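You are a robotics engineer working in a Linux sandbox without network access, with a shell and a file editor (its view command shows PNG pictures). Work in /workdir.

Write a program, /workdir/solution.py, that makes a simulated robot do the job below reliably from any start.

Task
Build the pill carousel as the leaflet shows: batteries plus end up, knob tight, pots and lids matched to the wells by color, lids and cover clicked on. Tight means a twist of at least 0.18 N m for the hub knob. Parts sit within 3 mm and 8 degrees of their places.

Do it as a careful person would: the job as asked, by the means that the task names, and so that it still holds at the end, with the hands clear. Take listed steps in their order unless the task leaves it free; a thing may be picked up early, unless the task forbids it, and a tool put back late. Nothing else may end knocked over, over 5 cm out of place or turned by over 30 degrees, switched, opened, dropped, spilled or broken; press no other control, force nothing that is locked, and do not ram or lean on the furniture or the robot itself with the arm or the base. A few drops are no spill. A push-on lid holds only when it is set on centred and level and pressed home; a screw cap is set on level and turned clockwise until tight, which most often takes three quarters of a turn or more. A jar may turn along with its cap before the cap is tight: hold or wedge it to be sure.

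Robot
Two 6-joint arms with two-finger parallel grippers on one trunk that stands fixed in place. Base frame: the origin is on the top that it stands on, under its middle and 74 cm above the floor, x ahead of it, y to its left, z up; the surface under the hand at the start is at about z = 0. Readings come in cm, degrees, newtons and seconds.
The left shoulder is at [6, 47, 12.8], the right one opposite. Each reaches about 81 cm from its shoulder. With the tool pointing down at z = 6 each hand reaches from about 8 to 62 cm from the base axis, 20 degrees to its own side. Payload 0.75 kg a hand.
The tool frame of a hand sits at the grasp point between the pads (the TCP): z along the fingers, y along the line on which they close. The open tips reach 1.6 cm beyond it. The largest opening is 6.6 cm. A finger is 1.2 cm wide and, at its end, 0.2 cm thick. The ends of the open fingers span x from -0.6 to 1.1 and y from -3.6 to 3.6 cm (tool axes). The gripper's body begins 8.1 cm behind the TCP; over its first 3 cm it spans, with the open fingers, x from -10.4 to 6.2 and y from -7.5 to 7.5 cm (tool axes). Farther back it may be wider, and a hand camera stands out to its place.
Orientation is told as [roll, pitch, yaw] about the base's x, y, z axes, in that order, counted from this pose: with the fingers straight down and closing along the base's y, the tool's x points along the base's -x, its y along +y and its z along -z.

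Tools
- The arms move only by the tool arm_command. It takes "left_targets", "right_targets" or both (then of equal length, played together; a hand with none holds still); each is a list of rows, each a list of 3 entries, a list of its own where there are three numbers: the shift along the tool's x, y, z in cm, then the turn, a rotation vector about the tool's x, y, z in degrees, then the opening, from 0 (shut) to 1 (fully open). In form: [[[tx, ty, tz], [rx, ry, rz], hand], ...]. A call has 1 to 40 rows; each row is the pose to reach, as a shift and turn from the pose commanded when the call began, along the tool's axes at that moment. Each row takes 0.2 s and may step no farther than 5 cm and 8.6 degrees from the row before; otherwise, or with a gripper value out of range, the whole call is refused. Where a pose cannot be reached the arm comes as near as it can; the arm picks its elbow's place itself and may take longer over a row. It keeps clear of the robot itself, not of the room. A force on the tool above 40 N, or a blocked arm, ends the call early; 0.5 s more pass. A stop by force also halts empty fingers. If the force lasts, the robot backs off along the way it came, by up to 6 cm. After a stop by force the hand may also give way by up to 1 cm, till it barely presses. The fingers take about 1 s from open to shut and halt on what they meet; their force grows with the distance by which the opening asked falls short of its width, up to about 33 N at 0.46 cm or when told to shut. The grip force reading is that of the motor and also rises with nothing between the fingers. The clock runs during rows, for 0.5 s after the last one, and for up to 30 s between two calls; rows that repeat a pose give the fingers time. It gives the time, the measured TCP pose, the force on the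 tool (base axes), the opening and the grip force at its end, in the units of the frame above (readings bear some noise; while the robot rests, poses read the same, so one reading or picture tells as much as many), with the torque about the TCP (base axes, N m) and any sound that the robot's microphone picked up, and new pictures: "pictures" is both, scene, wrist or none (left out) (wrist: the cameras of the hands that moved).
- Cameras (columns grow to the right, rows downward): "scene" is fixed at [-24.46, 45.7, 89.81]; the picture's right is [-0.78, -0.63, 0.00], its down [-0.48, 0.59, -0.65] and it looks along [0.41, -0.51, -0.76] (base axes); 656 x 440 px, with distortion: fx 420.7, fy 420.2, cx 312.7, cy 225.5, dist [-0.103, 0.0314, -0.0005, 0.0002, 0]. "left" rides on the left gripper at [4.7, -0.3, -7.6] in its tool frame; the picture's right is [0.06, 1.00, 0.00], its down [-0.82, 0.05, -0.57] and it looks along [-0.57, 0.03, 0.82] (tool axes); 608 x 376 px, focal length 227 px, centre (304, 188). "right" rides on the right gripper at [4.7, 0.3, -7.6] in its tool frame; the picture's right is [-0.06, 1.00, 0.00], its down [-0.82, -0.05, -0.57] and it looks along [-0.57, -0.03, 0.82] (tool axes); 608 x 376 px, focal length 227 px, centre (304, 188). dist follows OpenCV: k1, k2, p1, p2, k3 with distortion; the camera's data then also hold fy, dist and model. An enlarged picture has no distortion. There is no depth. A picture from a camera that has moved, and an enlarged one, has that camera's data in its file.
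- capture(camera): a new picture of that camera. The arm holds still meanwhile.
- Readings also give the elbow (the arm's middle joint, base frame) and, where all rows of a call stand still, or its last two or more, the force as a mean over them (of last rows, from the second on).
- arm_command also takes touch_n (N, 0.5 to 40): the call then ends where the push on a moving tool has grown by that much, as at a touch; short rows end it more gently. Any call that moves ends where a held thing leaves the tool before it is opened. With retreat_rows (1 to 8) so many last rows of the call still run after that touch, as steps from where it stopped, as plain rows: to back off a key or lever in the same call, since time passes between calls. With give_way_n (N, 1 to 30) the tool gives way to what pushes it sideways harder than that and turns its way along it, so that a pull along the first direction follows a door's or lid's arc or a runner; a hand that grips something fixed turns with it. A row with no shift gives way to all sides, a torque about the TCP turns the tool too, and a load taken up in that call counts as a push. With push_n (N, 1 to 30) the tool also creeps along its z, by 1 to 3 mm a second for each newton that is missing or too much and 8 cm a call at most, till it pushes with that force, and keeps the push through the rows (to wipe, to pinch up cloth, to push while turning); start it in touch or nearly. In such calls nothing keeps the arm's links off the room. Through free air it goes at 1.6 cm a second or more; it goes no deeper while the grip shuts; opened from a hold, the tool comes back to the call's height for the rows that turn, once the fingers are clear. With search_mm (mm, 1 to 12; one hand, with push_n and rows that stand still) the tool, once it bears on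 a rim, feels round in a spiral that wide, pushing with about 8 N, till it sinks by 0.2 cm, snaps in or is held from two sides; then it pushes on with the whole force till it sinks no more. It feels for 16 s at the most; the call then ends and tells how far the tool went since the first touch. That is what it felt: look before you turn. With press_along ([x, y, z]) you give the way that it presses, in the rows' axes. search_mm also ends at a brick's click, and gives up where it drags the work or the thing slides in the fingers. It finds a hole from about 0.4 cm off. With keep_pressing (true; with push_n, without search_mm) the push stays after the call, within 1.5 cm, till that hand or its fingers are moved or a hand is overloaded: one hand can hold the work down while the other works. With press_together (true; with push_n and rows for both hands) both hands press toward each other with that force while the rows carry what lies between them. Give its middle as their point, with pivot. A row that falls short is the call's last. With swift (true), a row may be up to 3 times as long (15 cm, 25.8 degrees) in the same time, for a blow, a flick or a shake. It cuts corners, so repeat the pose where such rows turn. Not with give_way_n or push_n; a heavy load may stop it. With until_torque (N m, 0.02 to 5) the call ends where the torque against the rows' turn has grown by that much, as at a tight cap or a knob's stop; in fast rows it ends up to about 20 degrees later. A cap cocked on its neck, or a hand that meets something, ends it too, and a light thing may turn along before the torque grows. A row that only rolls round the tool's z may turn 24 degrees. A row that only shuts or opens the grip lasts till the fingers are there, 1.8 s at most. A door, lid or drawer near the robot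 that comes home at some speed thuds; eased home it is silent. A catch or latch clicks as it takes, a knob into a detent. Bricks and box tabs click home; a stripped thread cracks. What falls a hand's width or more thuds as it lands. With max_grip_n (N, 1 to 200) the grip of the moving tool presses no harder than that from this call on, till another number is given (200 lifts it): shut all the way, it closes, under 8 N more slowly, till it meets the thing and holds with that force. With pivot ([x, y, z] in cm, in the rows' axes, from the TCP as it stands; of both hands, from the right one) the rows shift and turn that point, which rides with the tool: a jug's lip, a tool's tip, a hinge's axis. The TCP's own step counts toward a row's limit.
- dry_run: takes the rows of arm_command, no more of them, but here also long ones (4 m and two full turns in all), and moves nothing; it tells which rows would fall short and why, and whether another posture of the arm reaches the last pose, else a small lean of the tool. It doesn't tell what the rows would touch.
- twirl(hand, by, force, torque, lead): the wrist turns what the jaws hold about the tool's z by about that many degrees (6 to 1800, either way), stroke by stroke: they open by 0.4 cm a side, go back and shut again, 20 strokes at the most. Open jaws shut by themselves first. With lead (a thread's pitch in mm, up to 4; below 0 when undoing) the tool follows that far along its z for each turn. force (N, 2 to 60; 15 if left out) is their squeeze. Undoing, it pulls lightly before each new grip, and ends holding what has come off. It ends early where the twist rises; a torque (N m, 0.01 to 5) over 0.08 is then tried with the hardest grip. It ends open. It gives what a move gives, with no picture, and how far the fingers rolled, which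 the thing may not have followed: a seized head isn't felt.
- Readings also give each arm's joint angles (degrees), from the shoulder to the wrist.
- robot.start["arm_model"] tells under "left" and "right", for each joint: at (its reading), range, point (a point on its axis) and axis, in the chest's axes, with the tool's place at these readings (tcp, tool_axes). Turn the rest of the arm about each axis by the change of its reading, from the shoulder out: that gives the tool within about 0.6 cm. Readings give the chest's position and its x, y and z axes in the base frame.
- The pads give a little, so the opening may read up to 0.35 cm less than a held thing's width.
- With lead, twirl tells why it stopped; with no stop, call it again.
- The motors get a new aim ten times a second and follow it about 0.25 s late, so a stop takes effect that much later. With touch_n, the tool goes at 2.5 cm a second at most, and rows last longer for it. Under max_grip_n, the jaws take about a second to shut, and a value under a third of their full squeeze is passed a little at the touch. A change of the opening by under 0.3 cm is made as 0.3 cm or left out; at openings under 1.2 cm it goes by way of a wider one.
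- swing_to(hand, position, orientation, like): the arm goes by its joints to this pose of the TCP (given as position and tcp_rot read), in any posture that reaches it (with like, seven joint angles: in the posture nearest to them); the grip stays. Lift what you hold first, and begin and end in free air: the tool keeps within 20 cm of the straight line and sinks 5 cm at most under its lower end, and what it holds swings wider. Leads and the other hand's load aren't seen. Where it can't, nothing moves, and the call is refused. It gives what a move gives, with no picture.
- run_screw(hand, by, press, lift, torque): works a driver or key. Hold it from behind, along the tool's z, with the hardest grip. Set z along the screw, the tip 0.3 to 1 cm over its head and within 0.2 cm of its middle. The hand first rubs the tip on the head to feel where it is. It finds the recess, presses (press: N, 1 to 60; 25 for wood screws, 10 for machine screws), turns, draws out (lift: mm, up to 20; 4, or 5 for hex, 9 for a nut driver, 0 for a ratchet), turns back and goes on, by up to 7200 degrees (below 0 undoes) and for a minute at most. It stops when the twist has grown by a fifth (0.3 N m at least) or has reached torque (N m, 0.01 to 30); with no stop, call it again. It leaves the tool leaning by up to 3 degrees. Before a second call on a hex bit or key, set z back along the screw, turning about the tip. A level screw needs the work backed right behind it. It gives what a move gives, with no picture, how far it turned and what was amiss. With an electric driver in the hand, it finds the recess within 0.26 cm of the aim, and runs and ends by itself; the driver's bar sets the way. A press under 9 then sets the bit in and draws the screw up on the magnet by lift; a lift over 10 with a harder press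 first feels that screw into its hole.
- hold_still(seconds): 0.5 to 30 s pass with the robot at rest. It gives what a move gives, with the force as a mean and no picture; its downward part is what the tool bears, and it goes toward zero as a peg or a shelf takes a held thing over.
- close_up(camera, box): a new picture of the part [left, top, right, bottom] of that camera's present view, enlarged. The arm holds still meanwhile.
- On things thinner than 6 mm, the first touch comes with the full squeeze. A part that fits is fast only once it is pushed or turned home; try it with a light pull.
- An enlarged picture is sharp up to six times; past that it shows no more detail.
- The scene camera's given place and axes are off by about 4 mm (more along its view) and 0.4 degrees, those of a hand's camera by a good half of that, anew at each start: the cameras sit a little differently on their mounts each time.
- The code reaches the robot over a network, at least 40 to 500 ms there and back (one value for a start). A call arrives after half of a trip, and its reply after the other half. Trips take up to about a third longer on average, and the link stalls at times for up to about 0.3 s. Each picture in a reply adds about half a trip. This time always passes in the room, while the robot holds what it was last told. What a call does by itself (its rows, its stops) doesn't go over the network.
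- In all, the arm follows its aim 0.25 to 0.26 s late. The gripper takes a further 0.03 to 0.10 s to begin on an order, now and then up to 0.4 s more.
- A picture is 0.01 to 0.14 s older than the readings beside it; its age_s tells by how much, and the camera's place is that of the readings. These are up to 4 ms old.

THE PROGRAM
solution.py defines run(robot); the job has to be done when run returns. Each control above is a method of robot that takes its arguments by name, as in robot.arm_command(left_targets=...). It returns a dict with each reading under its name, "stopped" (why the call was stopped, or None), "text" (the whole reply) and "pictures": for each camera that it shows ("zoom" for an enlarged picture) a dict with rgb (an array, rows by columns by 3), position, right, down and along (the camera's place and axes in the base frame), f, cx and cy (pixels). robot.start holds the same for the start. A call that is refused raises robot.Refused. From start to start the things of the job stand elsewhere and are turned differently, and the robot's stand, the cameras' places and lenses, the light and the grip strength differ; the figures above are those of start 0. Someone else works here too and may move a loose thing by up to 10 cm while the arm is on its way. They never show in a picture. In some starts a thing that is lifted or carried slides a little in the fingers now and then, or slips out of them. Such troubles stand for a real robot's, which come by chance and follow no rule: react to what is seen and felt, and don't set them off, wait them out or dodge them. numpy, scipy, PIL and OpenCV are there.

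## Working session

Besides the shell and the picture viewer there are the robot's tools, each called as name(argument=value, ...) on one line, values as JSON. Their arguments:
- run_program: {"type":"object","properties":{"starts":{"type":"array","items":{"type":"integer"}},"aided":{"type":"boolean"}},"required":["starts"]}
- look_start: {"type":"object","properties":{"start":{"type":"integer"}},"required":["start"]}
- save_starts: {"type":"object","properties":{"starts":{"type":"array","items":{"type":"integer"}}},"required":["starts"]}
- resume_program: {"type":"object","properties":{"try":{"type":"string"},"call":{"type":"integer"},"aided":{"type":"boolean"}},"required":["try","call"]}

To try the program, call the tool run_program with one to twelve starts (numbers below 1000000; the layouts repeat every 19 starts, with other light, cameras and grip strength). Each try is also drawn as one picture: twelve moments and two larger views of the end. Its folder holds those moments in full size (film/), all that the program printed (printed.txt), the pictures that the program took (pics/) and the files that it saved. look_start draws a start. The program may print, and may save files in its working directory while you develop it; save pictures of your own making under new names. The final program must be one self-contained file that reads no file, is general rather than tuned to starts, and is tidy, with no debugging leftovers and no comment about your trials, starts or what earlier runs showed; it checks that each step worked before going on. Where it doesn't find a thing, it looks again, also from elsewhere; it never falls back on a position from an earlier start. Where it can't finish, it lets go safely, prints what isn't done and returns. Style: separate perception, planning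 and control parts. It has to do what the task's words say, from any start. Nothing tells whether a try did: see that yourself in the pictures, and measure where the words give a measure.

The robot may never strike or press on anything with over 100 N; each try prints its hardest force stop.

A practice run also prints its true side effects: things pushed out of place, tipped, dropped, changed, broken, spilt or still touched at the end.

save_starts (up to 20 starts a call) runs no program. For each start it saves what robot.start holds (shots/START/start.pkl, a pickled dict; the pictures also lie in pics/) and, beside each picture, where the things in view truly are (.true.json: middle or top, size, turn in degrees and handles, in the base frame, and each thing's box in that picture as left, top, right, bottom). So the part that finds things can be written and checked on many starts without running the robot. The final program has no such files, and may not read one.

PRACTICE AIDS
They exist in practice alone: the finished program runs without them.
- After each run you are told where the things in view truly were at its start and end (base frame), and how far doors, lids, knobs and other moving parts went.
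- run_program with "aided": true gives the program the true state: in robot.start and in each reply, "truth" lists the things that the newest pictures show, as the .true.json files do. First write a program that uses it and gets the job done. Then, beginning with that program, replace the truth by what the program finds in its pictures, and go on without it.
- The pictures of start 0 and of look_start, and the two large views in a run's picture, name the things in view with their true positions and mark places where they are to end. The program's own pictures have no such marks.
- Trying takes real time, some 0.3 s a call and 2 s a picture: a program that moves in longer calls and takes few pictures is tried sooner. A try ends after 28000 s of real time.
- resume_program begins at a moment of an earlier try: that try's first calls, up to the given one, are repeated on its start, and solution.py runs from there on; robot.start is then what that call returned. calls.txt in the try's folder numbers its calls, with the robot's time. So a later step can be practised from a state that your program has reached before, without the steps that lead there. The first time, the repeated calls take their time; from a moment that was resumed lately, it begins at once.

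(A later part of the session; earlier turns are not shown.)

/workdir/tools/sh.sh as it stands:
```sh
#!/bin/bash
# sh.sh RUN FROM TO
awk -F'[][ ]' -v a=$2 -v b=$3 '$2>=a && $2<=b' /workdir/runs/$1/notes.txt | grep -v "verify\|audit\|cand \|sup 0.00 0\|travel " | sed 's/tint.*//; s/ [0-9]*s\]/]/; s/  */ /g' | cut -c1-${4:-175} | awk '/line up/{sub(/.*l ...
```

run_program(starts=[159,203,261,278,207,210,300,293,259,304])

```text
start 159: the program ran to its end; ended at 1224 s after 610 calls; force stops 0; side effects: none; picture: runs/046_start159/film.png
truly, at the start (base frame, cm): carousel base middle [37.3, -4.5, 3.5], turned 0.0 degrees; battery middle [19.0, 19.3, 2.5], turned -99.0 degrees; battery middle [24.0, 33.4, 2.5], turned 130.0 degrees; pill pot middle [18.6, -15.4, 1.7], turned 45.0 degrees; pill pot middle [19.0, -55.3, 1.7], turned 101.0 degrees; pill pot middle [30.3, -42.0, 1.7], turned -94.0 degrees; pill pot middle [10.2, -32.4, 1.7], turned 167.0 degrees; pill pot middle [31.7, -28.7, 1.7], turned -84.0 degrees; pill pot middle [22.5, -33.4, 1.7], turned 59.0 degrees; pill pot middle [24.8, -22.5, 1.7], turned 146.0 degrees; brass bushing middle [31.5, 45.8, 1.9], turned 5.0 degrees; day wheel middle [41.0, 23.5, 1.8], turned -65.0 degrees; pill pot lid middle [42.1, -54.0, 0.6], turned -100.0 degrees; pill pot lid middle [48.0, -33.3, 0.6], turned -104.0 degrees; pill pot lid middle [42.6, -22.2, 0.6], turned -89.0 degrees; pill pot lid middle [39.1, -42.8, 0.6], turned -94.0 degrees
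truly, at the end (base frame, cm): carousel base middle [37.2, -4.6, 3.5], turned 0.0 degrees; pill pot middle [34.0, -9.5, 4.5], turned 90.0 degrees; pill pot middle [29.1, -6.9, 4.5], turned -156.0 degrees; pill pot middle [28.1, -1.5, 4.5], turned -78.0 degrees; pill pot middle [31.6, 2.7, 4.5], turned -146.0 degrees; pill pot middle [37.2, 2.6, 4.5], turned -26.0 degrees; pill pot middle [40.5, -1.9, 4.5], turned 58.0 degrees; pill pot middle [39.1, -7.3, 4.5], turned 100.0 degrees; brass bushing middle [34.1, -3.0, 4.3], turned -55.0 degrees; day wheel middle [34.2, -3.1, 4.2], turned -2.0 degrees; pill pot lid middle [34.0, -9.5, 5.9], turned -115.0 degrees; pill pot lid middle [29.1, -6.9, 5.9], turned -1.0 degrees; pill pot lid middle [28.1, -1.5, 5.9], turned -45.0 degrees; pill pot lid middle [31.6, 2.7, 5.9], turned -48.0 degrees; pill pot lid middle [37.2, 2.6, 5.9], turned -99.0 degrees; pill pot lid middle [40.5, -1.9, 5.9], turned 88.0 degrees
The carousel is built.

start 203: the program ran to its end; ended at 1320 s after 606 calls; force stops 0; side effects: none; picture: runs/046_start203/film.png
truly, at the start (base frame, cm): carousel base middle [34.1, -5.6, 3.5], turned 9.0 degrees; battery middle [18.1, 31.5, 2.5], turned 86.0 degrees; battery middle [19.6, 17.1, 2.5], turned -78.0 degrees; pill pot middle [18.9, -31.3, 1.7], turned 22.0 degrees; pill pot middle [19.2, -55.8, 1.7], turned 146.0 degrees; pill pot middle [31.3, -41.8, 1.7], turned 116.0 degrees; pill pot middle [23.2, -37.5, 1.7], turned -85.0 degrees; pill pot middle [29.3, -32.1, 1.7], turned -93.0 degrees; pill pot middle [5.3, -29.9, 1.7], turned 40.0 degrees; pill pot middle [30.1, -26.2, 1.7], turned -91.0 degrees; brass bushing middle [23.4, -22.0, 1.9], turned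 -88.0 degrees; day wheel middle [40.4, 24.6, 1.8], turned -69.0 degrees; pill pot lid middle [40.6, -53.4, 0.6], turned 113.0 degrees; pill pot lid middle [55.3, -34.8, 0.6], turned -88.0 degrees; pill pot lid middle [37.0, -23.4, 0.6], turned -91.0 degrees; pill pot lid middle [39.2, -42.0, 0.6], turned -78.0 degrees
truly, at the end (base frame, cm): carousel base middle [34.1, -5.6, 3.5], turned 9.0 degrees; pill pot middle [31.7, -10.8, 4.5], turned 105.0 degrees; pill pot middle [24.6, -3.8, 4.5], turned 126.0 degrees; pill pot middle [27.5, 0.9, 4.5], turned -46.0 degrees; pill pot middle [33.0, 1.5, 4.5], turned -147.0 degrees; pill pot middle [37.0, -2.3, 4.5], turned -9.0 degrees; pill pot middle [36.4, -7.8, 4.5], turned -115.0 degrees; day wheel middle [30.9, -4.5, 4.2], turned 7.0 degrees; pill pot lid middle [31.7, -10.8, 5.9], turned 139.0 degrees; pill pot lid middle [26.4, -9.0, 5.9], turned -35.0 degrees; pill pot lid middle [24.6, -3.8, 5.9], turned -39.0 degrees; pill pot lid middle [27.5, 0.9, 5.9], turned -41.0 degrees; pill pot lid middle [33.0, 1.5, 5.9], turned -101.0 degrees; pill pot lid middle [37.0, -2.3, 5.9], turned -69.0 degrees; pill pot lid middle [36.4, -7.8, 5.9], turned -25.0 degrees; battery cover middle [44.3, -2.6, 5.7], turned -171.0 degrees
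Setback with the cover: the cover has slid in the fingers.
Setback with the knob: the knob has slid in the fingers.
The carousel is built.

start 261: the program ran to its end; ended at 1397 s after 689 calls; force stops 0; side effects: none; picture: runs/046_start261/film.png
truly, at the start (base frame, cm): carousel base middle [29.9, 5.8, 3.5], turned -90.0 degrees; battery middle [22.2, 50.5, 2.5], turned -150.0 degrees; battery middle [45.0, 58.6, 2.5], turned -163.0 degrees; pill pot middle [10.2, -4.4, 1.7], turned 109.0 degrees; pill pot middle [23.6, -38.1, 1.7], turned 170.0 degrees; pill pot middle [26.2, -31.2, 1.7], turned -91.0 degrees; pill pot middle [6.7, -18.6, 1.7], turned -30.0 degrees; pill pot middle [28.3, -20.4, 1.7], turned -65.0 degrees; pill pot middle [15.1, -20.4, 1.7], turned -161.0 degrees; pill pot middle [21.3, -12.6, 1.7], turned 166.0 degrees; brass bushing middle [17.1, 26.7, 1.9], turned -146.0 degrees; day wheel middle [40.8, 33.4, 1.8], turned -78.0 degrees; pill pot lid middle [42.1, -37.2, 0.6], turned 169.0 degrees; pill pot lid middle [54.6, -21.4, 0.6], turned -94.0 degrees; pill pot lid middle [37.3, -13.7, 0.6], turned -115.0 degrees; pill pot lid middle [33.4, -31.9, 0.6], turned -85.0 degrees
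truly, at the end (base frame, cm): carousel base middle [29.8, 6.1, 3.5], turned -89.0 degrees; pill pot middle [24.9, 9.1, 4.5], turned 34.0 degrees; pill pot middle [27.2, 14.3, 4.5], turned -98.0 degrees; pill pot middle [32.5, 15.7, 4.5], turned -45.0 degrees; pill pot middle [36.9, 12.3, 4.5], turned 17.0 degrees; pill pot middle [37.1, 6.8, 4.5], turned -33.0 degrees; pill pot middle [32.9, 3.1, 4.5], turned -115.0 degrees; pill pot middle [27.4, 4.1, 4.5], turned -178.0 degrees; day wheel middle [31.3, 9.3, 4.2], turned -88.0 degrees; pill pot lid middle [24.9, 9.1, 6.1], turned -128.0 degrees; pill pot lid middle [27.2, 14.3, 5.9], turned 14.0 degrees; pill pot lid middle [32.5, 15.7, 5.9], turned -54.0 degrees; pill pot lid middle [36.9, 12.3, 5.9], turned -23.0 degrees; pill pot lid middle [37.1, 6.8, 5.9], turned -85.0 degrees; pill pot lid middle [32.9, 3.1, 5.9], turned -6.0 degrees; pill pot lid middle [27.4, 4.1, 5.9], turned 22.0 degrees
Setback with the battery: the fingers missed the battery.
The carousel is built.

start 278: the program ran to its end; ended at 1546 s after 708 calls; force stops 0; side effects: none; picture: runs/046_start278/film.png
truly, at the start (base frame, cm): carousel base middle [32.5, 5.9, 3.5], turned -90.0 degrees; battery middle [21.2, 48.5, 2.5], turned -117.0 degrees; battery middle [13.4, 29.1, 2.5], turned 0.0 degrees; pill pot middle [9.1, -1.8, 1.7], turned 54.0 degrees; pill pot middle [26.7, -38.5, 1.7], turned 148.0 degrees; pill pot middle [31.9, -30.8, 1.7], turned -97.0 degrees; pill pot middle [13.4, -23.0, 1.7], turned -93.0 degrees; pill pot middle [22.3, -13.4, 1.7], turned -90.0 degrees; pill pot middle [25.8, -24.4, 1.7], turned -95.0 degrees; pill pot middle [30.3, -15.3, 1.7], turned 100.0 degrees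; brass bushing middle [22.4, 37.9, 1.9], turned 62.0 degrees; day wheel middle [39.5, 34.3, 1.8], turned -61.0 degrees; pill pot lid middle [42.9, -38.6, 0.6], turned -30.0 degrees; pill pot lid middle [62.6, -18.9, 0.6], turned 156.0 degrees; pill pot lid middle [47.4, -13.1, 0.6], turned 118.0 degrees; pill pot lid middle [39.5, -30.1, 0.6], turned -77.0 degrees
truly, at the end (base frame, cm): carousel base middle [32.5, 5.9, 3.5], turned -90.0 degrees; pill pot middle [27.5, 9.1, 4.5], turned -9.0 degrees; pill pot middle [30.0, 14.1, 4.5], turned -108.0 degrees; pill pot middle [35.4, 15.2, 4.5], turned -54.0 degrees; pill pot middle [39.7, 11.7, 4.5], turned -47.0 degrees; pill pot middle [39.6, 6.1, 4.5], turned -76.0 degrees; pill pot middle [35.2, 2.7, 4.5], turned -20.0 degrees; pill pot middle [29.9, 4.0, 4.5], turned 129.0 degrees; day wheel middle [33.9, 9.0, 4.2], turned -91.0 degrees; pill pot lid middle [27.5, 9.1, 5.9], turned 14.0 degrees; pill pot lid middle [30.0, 14.1, 5.9], turned 42.0 degrees; pill pot lid middle [35.4, 15.2, 5.9], turned 147.0 degrees; pill pot lid middle [39.7, 11.7, 5.9], turned -31.0 degrees; pill pot lid middle [39.6, 6.1, 5.9], turned -63.0 degrees; pill pot lid middle [35.2, 2.7, 5.9], turned 66.0 degrees; pill pot lid middle [29.9, 4.0, 5.9], turned 29.0 degrees
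Setback with the green pot: the fingers missed the green pot.
The carousel is built.

start 207: the program ran to its end; ended at 1393 s after 685 calls; force stops 0; side effects: none; picture: runs/046_start207/film.png
truly, at the start (base frame, cm): carousel base middle [32.5, 5.9, 3.5], turned -90.0 degrees; battery middle [42.7, 55.2, 2.5], turned 69.0 degrees; battery middle [18.4, 47.1, 2.5], turned -157.0 degrees; pill pot middle [16.6, -0.2, 1.7], turned 3.0 degrees; pill pot middle [6.8, -30.8, 1.7], turned 141.0 degrees; pill pot middle [22.5, -29.3, 1.7], turned 41.0 degrees; pill pot middle [6.1, -19.8, 1.7], turned 131.0 degrees; pill pot middle [27.4, -17.8, 1.7], turned 102.0 degrees; pill pot middle [10.4, -8.9, 1.7], turned -105.0 degrees; pill pot middle [21.6, -12.6, 1.7], turned 93.0 degrees; brass bushing middle [48.6, 8.2, 1.9], turned -150.0 degrees; day wheel middle [39.2, 34.1, 1.8], turned -70.0 degrees; pill pot lid middle [27.3, -38.3, 0.6], turned -164.0 degrees; pill pot lid middle [40.0, -14.9, 0.6], turned -100.0 degrees; pill pot lid middle [37.1, -32.0, 0.6], turned -67.0 degrees; pill pot lid middle [48.1, -12.4, 0.6], turned 147.0 degrees
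truly, at the end (base frame, cm): carousel base middle [32.5, 5.9, 3.5], turned -90.0 degrees; pill pot middle [30.0, 14.1, 4.5], turned -160.0 degrees; pill pot middle [39.7, 11.7, 4.5], turned -152.0 degrees; pill pot middle [39.6, 6.2, 4.5], turned 148.0 degrees; pill pot middle [35.2, 2.7, 4.5], turned -75.0 degrees; pill pot middle [29.9, 4.0, 4.5], turned 108.0 degrees; brass bushing middle [34.0, 9.1, 4.3], turned -164.0 degrees; day wheel middle [33.9, 9.0, 4.2], turned -91.0 degrees; pill pot lid middle [27.5, 9.2, 5.9], turned -92.0 degrees; pill pot lid middle [30.0, 14.1, 5.9], turned 4.0 degrees; pill pot lid middle [35.4, 15.3, 5.9], turned 3.0 degrees; pill pot lid middle [39.7, 11.7, 5.9], turned -8.0 degrees; pill pot lid middle [39.6, 6.2, 5.9], turned 131.0 degrees; pill pot lid middle [35.2, 2.7, 5.9], turned -12.0 degrees; pill pot lid middle [29.9, 4.0, 5.9], turned 0.0 degrees; battery cover middle [34.0, -4.6, 5.7], turned -90.0 degrees
The carousel is built.

start 210: the program ran to its end; ended at 1525 s after 759 calls; force stops 0; side effects: none; picture: runs/046_start210/film.png
truly, at the start (base frame, cm): carousel base middle [36.0, 10.3, 3.5], turned 3.0 degrees; battery middle [27.6, 29.9, 2.5], turned -125.0 degrees; battery middle [8.6, 14.0, 2.5], turned -106.0 degrees; pill pot middle [25.9, -8.3, 1.7], turned -116.0 degrees; pill pot middle [33.8, -49.1, 1.7], turned -66.0 degrees; pill pot middle [25.7, -33.3, 1.7], turned -75.0 degrees; pill pot middle [6.8, -22.0, 1.7], turned -132.0 degrees; pill pot middle [33.1, -21.7, 1.7], turned -82.0 degrees; pill pot middle [23.1, -20.0, 1.7], turned -118.0 degrees; pill pot middle [30.7, -15.7, 1.7], turned -80.0 degrees; brass bushing middle [17.1, 39.6, 1.9],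 turned -168.0 degrees; day wheel middle [41.3, 37.0, 1.8], turned -180.0 degrees; pill pot lid middle [32.4, -36.8, 0.6], turned -170.0 degrees; pill pot lid middle [57.8, -19.8, 0.6], turned -114.0 degrees; pill pot lid middle [39.7, -10.0, 0.6], turned -126.0 degrees; pill pot lid middle [41.3, -38.0, 0.6], turned -72.0 degrees
truly, at the end (base frame, cm): carousel base middle [35.9, 10.5, 3.5], turned 3.0 degrees; battery middle [46.5, 10.5, 4.9], turned -121.0 degrees; pill pot middle [33.0, 5.5, 4.5], turned -88.0 degrees; pill pot middle [28.0, 7.6, 4.5], turned -16.0 degrees; pill pot middle [26.6, 13.0, 4.5], turned -58.0 degrees; pill pot middle [35.3, 17.7, 4.5], turned -6.0 degrees; pill pot middle [39.0, 13.5, 4.5], turned 6.0 degrees; pill pot middle [38.0, 8.0, 4.5], turned 0.0 degrees; day wheel middle [32.8, 11.8, 4.2], turned 2.0 degrees; pill pot lid middle [33.0, 5.5, 5.9], turned -68.0 degrees; pill pot lid middle [28.0, 7.6, 5.9], turned -24.0 degrees; pill pot lid middle [26.6, 13.0, 5.9], turned -106.0 degrees; pill pot lid middle [29.8, 17.4, 5.9], turned -22.0 degrees; pill pot lid middle [35.3, 17.7, 5.9], turned 20.0 degrees; pill pot lid middle [39.0, 13.5, 5.9], turned -44.0 degrees; pill pot lid middle [38.0, 8.0, 5.9], turned 102.0 degrees
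Setback with the wheel: the fingers missed the wheel.
Setback with the wheel: stopped in row 5 (left hand): the held thing left the tool; the commanded pose is now the measured one.
Setback with the purple lid: stopped in row 17 (right hand): the held thing left the tool; the commanded pose is now the measured one.
The carousel is built.

start 300: the program ran to its end; ended at 1343 s after 667 calls; force stops 0; side effects: none; picture: runs/046_start300/film.png
truly, at the start (base frame, cm): carousel base middle [28.2, 9.4, 3.5], turned -90.0 degrees; battery middle [15.6, 56.1, 2.5], turned 102.0 degrees; battery middle [10.5, 33.9, 2.5], turned 132.0 degrees; pill pot middle [11.2, -4.5, 1.7], turned 140.0 degrees; pill pot middle [10.7, -27.0, 1.7], turned -7.0 degrees; pill pot middle [27.4, -26.0, 1.7], turned -75.0 degrees; pill pot middle [8.1, -19.6, 1.7], turned 64.0 degrees; pill pot middle [22.2, -12.5, 1.7], turned -67.0 degrees; pill pot middle [15.2, -12.3, 1.7], turned -2.0 degrees; pill pot middle [30.6, -14.0, 1.7], turned -11.0 degrees; brass bushing middle [12.5, 26.9, 1.9], turned -78.0 degrees; day wheel middle [35.2, 40.2, 1.8], turned -69.0 degrees; pill pot lid middle [21.6, -36.6, 0.6], turned 0.0 degrees; pill pot lid middle [52.0, -15.9, 0.6], turned -126.0 degrees; pill pot lid middle [40.3, -9.8, 0.6], turned -92.0 degrees; pill pot lid middle [38.4, -27.0, 0.6], turned -77.0 degrees
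truly, at the end (base frame, cm): carousel base middle [28.2, 9.6, 3.5], turned -90.0 degrees; pill pot middle [23.3, 12.7, 4.5], turned 81.0 degrees; pill pot middle [35.4, 15.7, 4.5], turned 121.0 degrees; pill pot middle [35.5, 10.1, 4.5], turned -111.0 degrees; pill pot middle [31.2, 6.6, 4.5], turned 29.0 degrees; pill pot middle [25.8, 7.6, 4.5], turned 21.0 degrees; day wheel middle [29.7, 12.8, 4.2], turned -89.0 degrees; pill pot lid middle [23.3, 12.7, 5.9], turned 32.0 degrees; pill pot lid middle [25.6, 17.7, 5.9], turned -19.0 degrees; pill pot lid middle [31.0, 19.1, 5.9], turned -2.0 degrees; pill pot lid middle [35.4, 15.7, 5.9], turned 1.0 degrees; pill pot lid middle [35.5, 10.1, 5.9], turned -76.0 degrees; pill pot lid middle [31.2, 6.6, 5.9], turned -79.0 degrees; pill pot lid middle [25.8, 7.6, 5.9], turned 12.0 degrees; battery cover middle [29.7, -0.9, 5.7], turned 90.0 degrees; hub knob middle [29.6, 12.7, 7.1], turned -163.0 degrees
Setback with the green pot: the fingers missed the green pot.
The carousel is built.

start 293: the program ran to its end; ended at 1265 s after 619 calls; force stops 0; side effects: none; picture: runs/046_start293/film.png
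truly, at the start (base frame, cm): carousel base middle [32.5, -14.1, 3.5], turned -90.0 degrees; battery middle [30.5, 38.4, 2.5], turned 121.0 degrees; pill pot middle [9.0, -21.4, 1.7], turned -177.0 degrees; pill pot middle [18.7, -54.8, 1.7], turned -15.0 degrees; pill pot middle [29.8, -52.4, 1.7], turned -113.0 degrees; pill pot middle [12.2, -34.1, 1.7], turned -179.0 degrees; pill pot middle [23.4, -45.0, 1.7], turned -114.0 degrees; pill pot middle [22.6, -36.0, 1.7], turned -88.0 degrees; pill pot middle [30.8, -32.7, 1.7], turned -167.0 degrees; brass bushing middle [22.7, 5.5, 1.9], turned -119.0 degrees; day wheel middle [39.6, 14.9, 1.8], turned -62.0 degrees; pill pot lid middle [47.9, -58.2, 0.6], turned -95.0 degrees; pill pot lid middle [47.7, -41.1, 0.6], turned -105.0 degrees; pill pot lid middle [38.0, -32.4, 0.6], turned -102.0 degrees; pill pot lid middle [38.6, -49.9, 0.6], turned -81.0 degrees; pill pot lid middle [48.0, -33.9, 0.6], turned 152.0 degrees
truly, at the end (base frame, cm): carousel base middle [32.4, -14.1, 3.5], turned -90.0 degrees; pill pot middle [27.4, -11.2, 4.5], turned 137.0 degrees; pill pot middle [29.7, -6.1, 4.5], turned 165.0 degrees; pill pot middle [35.2, -4.8, 4.5], turned 4.0 degrees; pill pot middle [39.6, -8.3, 4.5], turned 92.0 degrees; pill pot middle [39.6, -13.8, 4.5], turned -55.0 degrees; pill pot middle [35.3, -17.3, 4.5], turned 18.0 degrees; pill pot middle [29.9, -16.1, 4.5], turned -167.0 degrees; day wheel middle [33.9, -11.1, 4.2], turned -89.0 degrees; pill pot lid middle [27.4, -11.2, 5.9], turned 12.0 degrees; pill pot lid middle [29.7, -6.1, 5.9], turned -60.0 degrees; pill pot lid middle [35.2, -4.8, 5.9], turned 153.0 degrees; pill pot lid middle [39.6, -8.3, 6.1], turned 8.0 degrees; pill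 pot lid middle [39.6, -13.8, 5.9], turned -162.0 degrees; pill pot lid middle [35.3, -17.3, 5.9], turned 15.0 degrees; pill pot lid middle [29.9, -16.1, 6.1], turned 28.0 degrees
Setback with the bushing: stopped in row 5 (right hand): the held thing left the tool; the commanded pose is now the measured one.
The carousel is built.

start 259: the program ran to its end; ended at 1592 s after 722 calls; force stops 0; side effects: none; picture: runs/046_start259/film.png
truly, at the start (base frame, cm): carousel base middle [32.5, 5.9, 3.5], turned -90.0 degrees; battery middle [21.2, 48.5, 2.5], turned -117.0 degrees; battery middle [13.4, 29.1, 2.5], turned 0.0 degrees; pill pot middle [9.1, -1.8, 1.7], turned 54.0 degrees; pill pot middle [26.7, -38.5, 1.7], turned 148.0 degrees; pill pot middle [31.9, -30.8, 1.7], turned -97.0 degrees; pill pot middle [13.4, -23.0, 1.7], turned -93.0 degrees; pill pot middle [22.3, -13.4, 1.7], turned -90.0 degrees; pill pot middle [25.8, -24.4, 1.7], turned -95.0 degrees; pill pot middle [30.3, -15.3, 1.7], turned 100.0 degrees; brass bushing middle [22.4, 37.9, 1.9], turned 62.0 degrees; day wheel middle [39.5, 34.3, 1.8], turned -61.0 degrees; pill pot lid middle [42.9, -38.6, 0.6], turned -30.0 degrees; pill pot lid middle [62.6, -18.9, 0.6], turned 156.0 degrees; pill pot lid middle [47.4, -13.1, 0.6], turned 118.0 degrees; pill pot lid middle [39.5, -30.1, 0.6], turned -77.0 degrees
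truly, at the end (base frame, cm): carousel base middle [32.4, 5.9, 3.5], turned -90.0 degrees; pill pot middle [39.7, 11.9, 4.5], turned -32.0 degrees; pill pot middle [39.7, 6.2, 4.5], turned -92.0 degrees; pill pot middle [35.4, 2.8, 4.5], turned -19.0 degrees; pill pot middle [30.0, 3.9, 4.5], turned 131.0 degrees; day wheel middle [34.0, 9.0, 4.2], turned -90.0 degrees; pill pot lid middle [27.6, 9.0, 5.9], turned 15.0 degrees; pill pot lid middle [29.9, 14.0, 5.9], turned 37.0 degrees; pill pot lid middle [35.3, 15.3, 5.9], turned 149.0 degrees; pill pot lid middle [39.7, 11.9, 5.9], turned -14.0 degrees; pill pot lid middle [39.7, 6.2, 5.9], turned -61.0 degrees; pill pot lid middle [35.4, 2.8, 5.9], turned 9.0 degrees; pill pot lid middle [30.0, 3.9, 5.9], turned 30.0 degrees; battery cover middle [34.0, -4.6, 5.7], turned 90.0 degrees; hub knob middle [33.9, 9.0, 7.1], turned -68.0 degrees
Setback with the green pot: the fingers missed the green pot.
The carousel is built.

start 304: the program ran to its end; ended at 406 s after 179 calls; force stops 0; side effects: none; picture: runs/046_start304/film.png
truly, at the start (base frame, cm): carousel base middle [24.3, 0.3, 3.5], turned -89.0 degrees; battery middle [7.4, 32.0, 2.5], turned -8.0 degrees; battery middle [18.6, 44.8, 2.5], turned 54.0 degrees; pill pot middle [4.7, -12.6, 1.7], turned -177.0 degrees; pill pot middle [24.3, -51.5, 1.7], turned 61.0 degrees; pill pot middle [25.1, -35.3, 1.7], turned -51.0 degrees; pill pot middle [16.4, -35.0, 1.7], turned 18.0 degrees; pill pot middle [26.8, -29.0, 1.7], turned -95.0 degrees; pill pot middle [9.3, -21.4, 1.7], turned -71.0 degrees; pill pot middle [19.8, -17.4, 1.7], turned -73.0 degrees; brass bushing middle [6.8, -3.4, 1.9], turned 101.0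 degrees; day wheel middle [32.5, 27.1, 1.8], turned -80.0 degrees; pill pot lid middle [35.2, -50.2, 0.6], turned -17.0 degrees; pill pot lid middle [47.2, -27.7, 0.6], turned -124.0 degrees; pill pot lid middle [30.8, -18.9, 0.6], turned -98.0 degrees; pill pot lid middle [33.9, -35.7, 0.6], turned -82.0 degrees
truly, at the end (base frame, cm): carousel base middle [24.3, 0.3, 3.5], turned -89.0 degrees; pill pot middle [4.7, -12.6, 1.7], turned -177.0 degrees; pill pot middle [24.3, -51.5, 1.7], turned 61.0 degrees; pill pot middle [25.1, -35.3, 1.7], turned -51.0 degrees; pill pot middle [16.4, -35.0, 1.7], turned 18.0 degrees; pill pot middle [26.8, -29.0, 1.7], turned -95.0 degrees; pill pot middle [9.3, -21.4, 1.7], turned -71.0 degrees; pill pot middle [19.8, -17.4, 1.7], turned -73.0 degrees; brass bushing middle [12.8, -0.1, 3.3], turned 106.0 degrees; day wheel middle [32.5, 27.1, 1.8], turned -80.0 degrees; pill pot lid middle [35.2, -50.2, 0.6], turned -17.0 degrees; pill pot lid middle [47.2, -27.7, 0.6], turned -124.0 degrees; pill pot lid middle [30.8, -18.9, 0.6], turned -98.0 degrees; pill pot lid middle [33.9, -35.7, 0.6], turned -82.0 degrees; pill pot lid middle [37.6, -18.4, 0.6], turned 7.0 degrees; pill pot lid middle [46.3, -38.9, 0.6], turned 160.0 degrees
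Setback with the bushing: stopped in row 8 (right hand): the held thing left the tool; the commanded pose is now the measured one.
Stopped: no hand gets the bushing to its place. Not fitted: bushing, wheel, knob, green pot, yellow pot, orange pot, red pot, pink pot, purple pot, blue pot, green lid, yellow lid, orange lid, red lid, pink lid, purple lid, blue lid.
```

```bash
cd /workdir && grep -n "CHECKPOINT" runs/046_start304/notes.txt | tail -2; bash tools/sh.sh 046_start304 150 179 190 | tail -50; cat src/g_plan.py
```

```text
236:[119 p38 488s] CHECKPOINT 119 cover
292:[161 p45 595s] CHECKPOINT 161 bushing
[150 p44] dip moved [ 0.05 0.07 -0. -0. -0.15 0.06]
[150 p44] ENTRY cover 0.55 -0.60 [ 26.11 -10.24 3.79] F [1.6, 1.5, -0.8] stretch 45.03 
[151 p44] slide off [0.02 0.04 0.01] F [0.7, -0.5, -0.6]
[151 p44] HOME cover [0.03 0.03 0.16]
[154 p44] slide off [-0.07 -0.08 0.07] F [-2.9, -5.1, -2.1]
[155 p45] observe base right sup 0.48 85 miss [ 0.03 0. -0.09] [-0.29 -0.38 -0. ] sur 0.43 now [ 25.89 3.53 -89.02] 
[155 p45] seated cover sup 0.89 237 True [-0.01 -0.04 0.13] 0.20
[155 p45] FITTED cover [ 0.01 0.04 -0. ] 179.95
[157 p45] slide off [-0.06 0.05 -0.03] F [-0.2, 0.0, -0.7]
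      LU  0 [-0.1 -0.01]
[158 p45] dip moved [-0.02 -0.46 -0.26 -0.11 0.32 -0.07]
[159 p45] press 17 z [ 26.08 -10.26 8.12] F [0.0, 1.7, 20.4] heard: snap
[161 p45] slide off [-0.03 -0.03 0.16] F [-2.1, -2.4, -1.2]
[161 p45] CHECKPOINT 161 bushing
[161 p45] MOVE bushing right cost 3.25 lean 28.00 twist 31.92 7.56 play 0.90 0.90 stop None
[164 p46] observe bushing right sup 0.81 114 miss [-0.34 0.53 -0.37] [-0.21 -0.78 -0.01] sur 1.89 now [ 6.96 -3.13 1.25] 
[166 p46] slide off [ 0.24 0.25 -0.03] F [0.7, 6.1, -1.5]
      LU  0 [0.25 0.26] 1 [ 0.01 -0.1 ]
[168 p46] slide off [ 0.09 0.08 -0.01] F [1.4, -1.0, -1.7]
[169 p46] gripped bushing gap 1.67 31.20 off [ 0.07 0.04 -0.02]
[169 p46] tight route -0.70
[170 p46] STOPPED stopped in row 8 (right hand): the held thing left the tool; the commanded pose is now the measured one
[170 p46] MISHAP stopped in row 8 (right hand): the held thing left the tool; the commanded pose is now the measured one 
[173 p46] slide off [-0. -0.24 -0.27] F [1.6, 0.5, -1.1]
[173 p46] SEARCH bushing [21.01 1.85]
[178 p47] found bushing [ 13.98 -0.5 -162.75] sup 0.71 [36.97 0.89 0.29]
[178 p47] Traceback (most recent call last):
[179 p47] END cpu 68.71 peak MB 225


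# ======================================================================================
# Planning: which hand takes a part, how it is turned, and which way it goes.
# ======================================================================================

PRECISE_STRETCH, FULL_STRETCH = 58.6, 59.8
LEANS, ODD_LEANS, STEEP_LEANS = (0, 10, 20, 28, -10), (36, -20, -30), (53, 60, -30, -38)
RELAY_COST = 3.0
PLAY = (0.9, 0.6, 0.35)


@dataclass(frozen=True)
class Way:
    """How a part is held: by which hand, at what lean, and how far beside and above the usual place."""
    hand: str
    lean: float = 0.0
    beside: float = 0.0
    above: float = 0.0

    @property
    def cost(self):
        return abs(self.lean) / 10 + (self.lean < 0) + abs(self.beside) / 3 + 2 * self.above


@dataclass
class Grasp:
    """One end of a move: the tool's pose, and how far each finger stands off the part while open."""
    cost: float = math.inf
    tool: np.ndarray = None
    play: float = 0.0


@dataclass
class Move:
    """`stop` is a resting pose on the way to the seat, or None if the move ends there."""
    hand: str = ''
    take: Grasp = None
    leave: Grasp = None
    stop: np.ndarray = None
    cost: float = math.inf


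def bearing(hand, frame):
    return heading(frame[:3, 3] - shoulder(hand))


def tool_yaw(tool):
    return heading(tool[:3, 1]) - 90


def lean_of(tool):
    return math.degrees(math.atan2(-tool[2, 0], -tool[2, 2]))


def twist_of(hand, tool):
    return wrap(tool_yaw(tool) - bearing(hand, tool))


def around(hand, radius, angle, z, lean=0.0):
    """A tool pose that points away from the shoulder; positive angles are on the arm's outer side."""
    angle *= SIDES[hand]
    return pose(pointing(angle, lean), [*(shoulder(hand)[:2] + radius * spin(2, angle)[:2, 0]), z])


def within_reach(hand, tool):
    wrist = tool[:3, 3] - HAND * tool[:3, 2] - shoulder(hand)
    excess = math.hypot(*wrist[:2]) - math.sqrt(max(FULL_STRETCH ** 2 - wrist[2] ** 2, 0))
    return shifted(tool, -max(excess, 0) * unit(wrist * [1, 1, 0]))


def grip_pose(kind, point, yaw, way):
    """The tool's pose with the fingertips' pads at this point."""
    axes = pointing(yaw, way.lean)
    pads = [0 if kind is KNOB else 0.2, 0, TIP - 0.15 - 0.5 * math.sin(math.radians(abs(way.lean)))]
    return pose(axes, point + spin(2, yaw) @ [way.beside, 0, way.above] - axes @ pads)


def grip_point(kind, frame):
    if is_lying(frame):
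        return carry(frame, [0, 0, 0.62 * kind.height]) + max(1.15 - kind.radius, 0) * UP
    return carry(frame, [0, 0, kind.height - kind.bite + 0.15])


def cheapest(options):
    return min(options, key=lambda option: option.cost)


def outline(kind):
    """Points on a part's outside."""
    if kind is COVER:
        return np.array(list(itertools.product((-2.36, 0, 2.36), np.linspace(-4.36, 4.36, 5), (0, 4.47))))
    top = WELL_RIM if kind is WHEEL else kind.height
    foot = circle(kind.radius, 0, count=int(8 + 4 * kind.radius))
    return np.r_[foot, circle(kind.radius, top, count=12), [[0, 0, 0]]]


class Planner:
    """`failed` holds the grasps that have been tried in vain since the last one that worked."""

    def __init__(self, world):
        self.world, self.failed = world, []

    def obstacles(self, near, within, but=()):
        return [(FIXTURES, UPRIGHT), *self.world.solids(near, within, but)]

    @staticmethod
    def room(points, obstacles):
        """How far each point is from the table and the obstacles."""
        room = points[:, 2].copy()
        for shape, frame in obstacles:
            room = np.minimum(room, shape.distances(carry(inverse(frame), points)))
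        return room

    def grasp_at(self, hand, kind, tool, obstacles):
        """What it costs to bring the hand down to this pose and to open or shut it there."""
        raised = shifted(tool, 3 * UP)
        joints = joints_for(hand, tool)
        if stretch(hand, raised) > PRECISE_STRETCH or (joints < LEAST_JOINTS).any() or (joints > MOST_JOINTS).any():
            return Grasp()
        cramp = max(18 - np.linalg.norm((tool[:3, 3] - HAND * tool[:3, 2] - shoulder(hand))[:2]), 0)
        strain = max(stretch(hand, raised) - 54, 0) ** 2 / 20 + cramp ** 2 / 20 + abs(twist_of(hand, tool)) / 150
        strain += max(25 - joints[4], 0) / 20
        strain += 6 * sum(distance(tool, other) < 1 and angle_apart(tool, other) < 12 for other in self.failed)
        best = Grasp()
        for play in PLAY:
            points, needs = hand_points(min(kind.width + 2 * play, WIDEST))
            low = carry(tool, points)
            spare = self.room(np.r_[low, low + 6 * UP], obstacles) - np.tile(needs, 2)
            spare[:len(low)] += (low[:, 2] < 0.6) * 0.3
            berth = self.berth(hand, tool, points)
            cost = strain + PLAY[0] - play + 4 * max(0.5 - spare.min(), 0) + 4 * max(1.2 - berth, 0)
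            if spare.min() > 0 and berth > -0.7 and cost < best.cost:
                best = Grasp(cost, tool, play)
            if (spare.min() > 0.5 and berth > 1.2) or spare.min() < -0.8:
                break
        return best

    def berth(self, hand, tool, points):
        """How far these points of a hand stay from the space about the arm's foot that the robot refuses to enter."""
        if distance(tool, pose(None, shoulder(hand))) > 28:
            return math.inf
        return KEEP_OUT.distances(carry(tool_at(hand, self.world.belief.read_joints(hand, tool)), points)).min()

    def grasps(self, part, frame, way):
        """The grasps of a part at this pose, by their yaw relative to it."""
        obstacles = self.obstacles(frame[:3, 3], 16, [part])
        yaws = (0, 180) if is_lying(frame) else (90, 270) if part.kind is COVER else range(0, 360, 15)
        point = grip_point(part.kind, frame)
        tools = [grip_pose(part.kind, point, yaw_of(frame) + yaw, way) for yaw in yaws]
        return [self.grasp_at(way.hand, part.kind, tool, obstacles) for tool in tools]

    def release(self, hand, part, held, goal):
        """The cheapest way to leave a part, held as it is, at its goal."""
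        obstacles = self.obstacles(goal[:3, 3], 16, [part])
        step = 360 if part.kind is WHEEL or is_lying(goal) else part.kind.period or 15
        tools = [spun(goal, yaw) @ inverse(held) for yaw in np.arange(0, 360, step)]
        return cheapest(self.grasp_at(hand, part.kind, tool, obstacles) for tool in tools)

    @staticmethod
    def pair(kind, way, takes, leaves):
        """The cheapest move from these grasps at its two ends; the wheel must be held the same way at both."""
        pairs = zip(takes, leaves) if kind is WHEEL else [(cheapest(takes), cheapest(leaves))]
        return cheapest(Move(way.hand, take, leave, None, take.cost + leave.cost + way.cost) for take, leave in pairs)

    def takes(self, part, frame, leans):
        """The possible grasps of a part at this pose with these leans, each with its hand, the cheapest first."""
        ways = itertools.starmap(Way, itertools.product(SIDES, leans))
        options = [(take, way.hand) for way in ways for take in self.grasps(part, frame, way)]
        return sorted((option for option in options if option[0].cost < math.inf), key=lambda option: option[0].cost)

    def raising_takes(self, part, frame):
        """The grasps of a lying part that lean toward its foot so far that it can be stood up."""
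        options = self.takes(part, frame, STEEP_LEANS)
        return [(take, hand) for take, hand in options if take.tool[:3, 2] @ frame[:3, 2] < 0]

    def aside(self, hand, part, held, attitude, take=Grasp(0.0)):
        """The cheapest move that leaves a held part on the free table; if lying, then where it can be stood up from."""
        best, yaws = Move(), range(0, 360, 45 if is_lying(attitude) else 360)
        for spot, yaw in itertools.product(self.free_spots(part, hand, count=12), yaws):
            rest = spun(spot, yaw) @ attitude
            leave = self.release(hand, part, held, rest)
            effort = leave.cost
            if is_lying(rest) and effort < math.inf:
                effort += min((take.cost for take, _ in self.raising_takes(part, rest)), default=math.inf)
            best = cheapest([best, Move(hand, take, leave, rest, take.cost + effort + RELAY_COST * is_lying(rest))])
            if effort < 1:
                break
        return best

    def onward(self, hand, part, held, goal, regrip):
        """The move for a part that is in the hand: to its goal if that can be, else to where it can be gripped anew."""
        askew = part.kind is KNOB and (angle_between(held[:3, 2], -UP) > 4 or abs(held[0, 3]) > 0.5)
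        leave = Grasp() if regrip or askew else self.release(hand, part, held, goal)
        if leave.cost < math.inf and angle_between(leave.tool[:3, 2], -UP) < 35 and lean_of(leave.tool) > -15:
            return Move(hand, Grasp(0.0), leave, None, leave.cost)
        return cheapest(self.aside(hand, part, held, attitude) for attitude in part.kind.attitudes)

    def righting(self, part):
        """The next move that gets a lying part on its foot; it may first have to be laid where the hand can lean."""
        start = self.world.pose_of(part)
        for attitude, takes in ((UPRIGHT, self.raising_takes(part, start)),
                                (part.kind.lying, self.takes(part, start, LEANS + ODD_LEANS))):
            moves = [self.aside(hand, part, inverse(take.tool) @ start, attitude, take) for take, hand in takes[:4]]
            best = cheapest([Move(), *moves])
            if best.cost < math.inf:
                break
        return best

    def move(self, part, goal):
        """The next move that brings a part toward its goal, by way of a free spot if that is better."""
        kind, start = part.kind, self.world.pose_of(part)
        if is_lying(start):
            return self.righting(part)
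        direct = [Way(hand, lean) for hand in SIDES for lean in ((0,) if kind is KNOB else LEANS)]
        makeshift = itertools.product(SIDES, LEANS + ODD_LEANS, *(((0, -2.8, 2.8), (0, 0.9)) if kind is COVER else ()))
        takes = {way: self.grasps(part, start, way) for way in itertools.starmap(Way, makeshift)}
        leaves = {way: self.grasps(part, goal, way) for way in direct}
        best = cheapest(self.pair(kind, way, takes[way], leaves[way]) for way in direct)
        first, second = (min(ends, key=lambda way: cheapest(ends[way]).cost + way.cost) for ends in (takes, leaves))
        least = cheapest(takes[first]).cost + first.cost + cheapest(leaves[second]).cost + second.cost
        for spot in self.free_spots(part, first.hand, second.hand) if least + RELAY_COST < best.cost else ():
            move = self.pair(kind, first, takes[first], self.grasps(part, spot, first))
            onward = self.pair(kind, second, self.grasps(part, spot, second), leaves[second])
            if move.cost + onward.cost + RELAY_COST < best.cost:
                best = Move(move.hand, move.take, move.leave, spot, move.cost + onward.cost + RELAY_COST)
        return best

    def handle(self, lids):
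        """The easiest move that takes hold of one of these lids, and that lid."""
        options = []
        for way, lid in itertools.product((Way(hand, lean) for hand in SIDES for lean in (0, 20)), lids):
            take = cheapest(self.grasps(lid, self.world.pose_of(lid), way))
            options.append((Move(way.hand, take, take, None, take.cost + way.cost), lid))
        return min(options, key=lambda option: option[0].cost)

    def free_spots(self, part, *hands, count=6):
        """Resting poses on the free table that these hands reach with ease, the best first."""
        grid = np.array([(x, y, 0) for x in np.arange(6, 50, 1.5) for y in np.arange(-45, 46, 1.5)])
        room = self.world.room_at(grid, [part]) - part.kind.radius
        spans = np.array([np.linalg.norm(grid[:, :2] - shoulder(hand)[:2], axis=1) for hand in hands])
        high = self.room(grid + 9 * UP, self.obstacles(grid.mean(0), 70, [part]))
        merit = (np.minimum(room, 4) + 0.3 * np.minimum(high, 8)
                 - 0.5 * np.maximum(spans - 49, 0).sum(0) - 0.3 * np.maximum(22 - spans, 0).sum(0)
                 - 0.02 * np.linalg.norm(grid - self.world.pose_of(part)[:3, 3], axis=1))
        spots = []
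        for k in np.argsort(-merit):
            spot = pose(None, grid[k])
            if room[k] > 1.2 and len(spots) < count and all(distance(spot, other) > 4 for other in spots):
                spots.append(spun(spot, np.mean([bearing(hand, spot) for hand in hands]) + 90))
        return spots

    @staticmethod
    def viewpoints(middle):
        """Hands and their poses for looking at a place from three sides, and then at the table around it."""
        grid = sorted((np.array(place, float) for place in itertools.product((10, 26, 42, 58), range(-63, 64, 18))),
                      key=lambda place: np.linalg.norm(place - middle))
        for place, twist in [(middle, 0), (middle, 70), (middle, -70)] + [(place, 0) for place in grid]:
            hand = 'left' if place[1] > 0 else 'right'
            away = place - shoulder(hand)[:2]
            if np.linalg.norm(away) > 8:
                yaw, reach = heading(away) + twist, np.linalg.norm(away)
                axes = pointing(yaw, np.clip(1.5 * (reach - 50), 0, 18) * (twist == 0))
                spot = shoulder(hand)[:2] + unit(away) * np.clip(reach - 4 * (twist == 0), 17, 48)
                yield hand, pose(axes, [*spot, 17])

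    def route(self, hand, start, goal, gap, load=None):
        """Tool poses from start to goal. The hand doesn't swing round while it leans steeply: the wrist could flip."""
        eased = [pose(pointing(tool_yaw(tool), 20), tool[:3, 3] + 3 * UP)
                 for tool in (start, goal) if lean_of(tool) > 40]
        stops = [start, *eased, goal]
        return [tool for a, b in zip(stops, stops[1:]) for tool in self.leg(hand, a, b, gap, load)]

    def leg(self, hand, start, goal, gap, load):
        """Tool poses from start to goal that keep the hand, and the points of its load, clear of everything."""
        points, needs = hand_points(gap)
        if load is not None:
            points, needs = np.r_[points, load], np.r_[needs, np.full(len(load), 0.1)]
        middle = (start[:3, 3] + goal[:3, 3]) / 2
        obstacles = [(KEEP_OUT, UPRIGHT), *self.obstacles(middle, distance(start, goal) / 2 + 30)]
        best = (-math.inf, None)
        for lift, bow in itertools.product((0, 2, 4, 6, 8, 11, 14, 18, 22), (0, None, 0.25, -0.25)):
            path = self.arch(hand, start, goal, min(start[2, 3], goal[2, 3]) + lift, bow)
            room = self.room(np.vstack([carry(tool, points) for tool in path]), obstacles)
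            spare = (room.reshape(len(path), -1) - needs).min(1)
            gone = np.r_[0, np.cumsum(np.linalg.norm(np.diff([tool[:3, 3] for tool in path], axis=0), axis=1))]
            wanted = np.minimum(1.6, np.minimum(spare[0] + 0.15 * gone, spare[-1] + 0.15 * (gone[-1] - gone)))
            midway = path[len(path) // 3:-len(path) // 3]
            cramped = max(0, 15 - min(distance(tool, pose(None, shoulder(hand))) for tool in midway))
            merit = (spare - wanted).min() - 0.1 * cramped
            if merit > best[0] + 0.05:
                best = (merit, path)
            if merit > -0.1:
                break
        if best[0] < -0.1: note('   tight route', best[0])  #dev
        return best[1]

    @staticmethod
    def arch(hand, start, goal, height, bow):
        """A path that rises to a height, crosses and comes down.

        It bulges by `bow` times its length or, without one, curves about the shoulder.
        """
        ends, foot = np.array([start[:3, 3], goal[:3, 3]]), shoulder(hand) * [1, 1, 0]
        radii = np.linalg.norm(ends[:, :2] - foot[:2], axis=1)
        bearings = [bearing(hand, tool) for tool in (start, goal)]
        twists = [twist_of(hand, tool) for tool in (start, goal)]
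        leans = [turn_vector(spin(2, -tool_yaw(tool)) @ tool[:3, :3] @ TOOL_DOWN) for tool in (start, goal)]
        span = max(distance(start, goal), abs(twists[1] - twists[0]) / 5, np.linalg.norm(leans[1] - leans[0]) / 4, 1.0)
        path = []
        for t in np.linspace(0, 1, int(span / 1.5) + 2):
            straight = ends[0] + t * (ends[1] - ends[0])
            curved = foot + np.interp(t, (0, 1), radii) * spin(2, np.interp(t, (0, 1), bearings))[:, 0]
            place = curved if bow is None else straight + bow * math.sin(math.pi * t) * np.cross(UP, ends[1] - ends[0])
            yaw = heading(place - foot) + np.interp(t, (0, 1), twists)
            axes = spin(2, yaw) @ turn(leans[0] + t * (leans[1] - leans[0])) @ TOOL_DOWN
            path.append(pose(axes, [*place[:2], height if height > min(ends[:, 2]) else straight[2]]))
        for k, tool in enumerate(path):
            along = span * k / (len(path) - 1)
            tool[2, 3] = max(tool[2, 3], start[2, 3] - 0.7 * along, goal[2, 3] - 0.7 * (span - along))
        path = [start, *steps_between(start, path[0], 1.5), *path[1:], *steps_between(path[-1], goal, 1.5)]
        return [start, *(within_reach(hand, tool) for tool in path[1:-1]), goal]
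```

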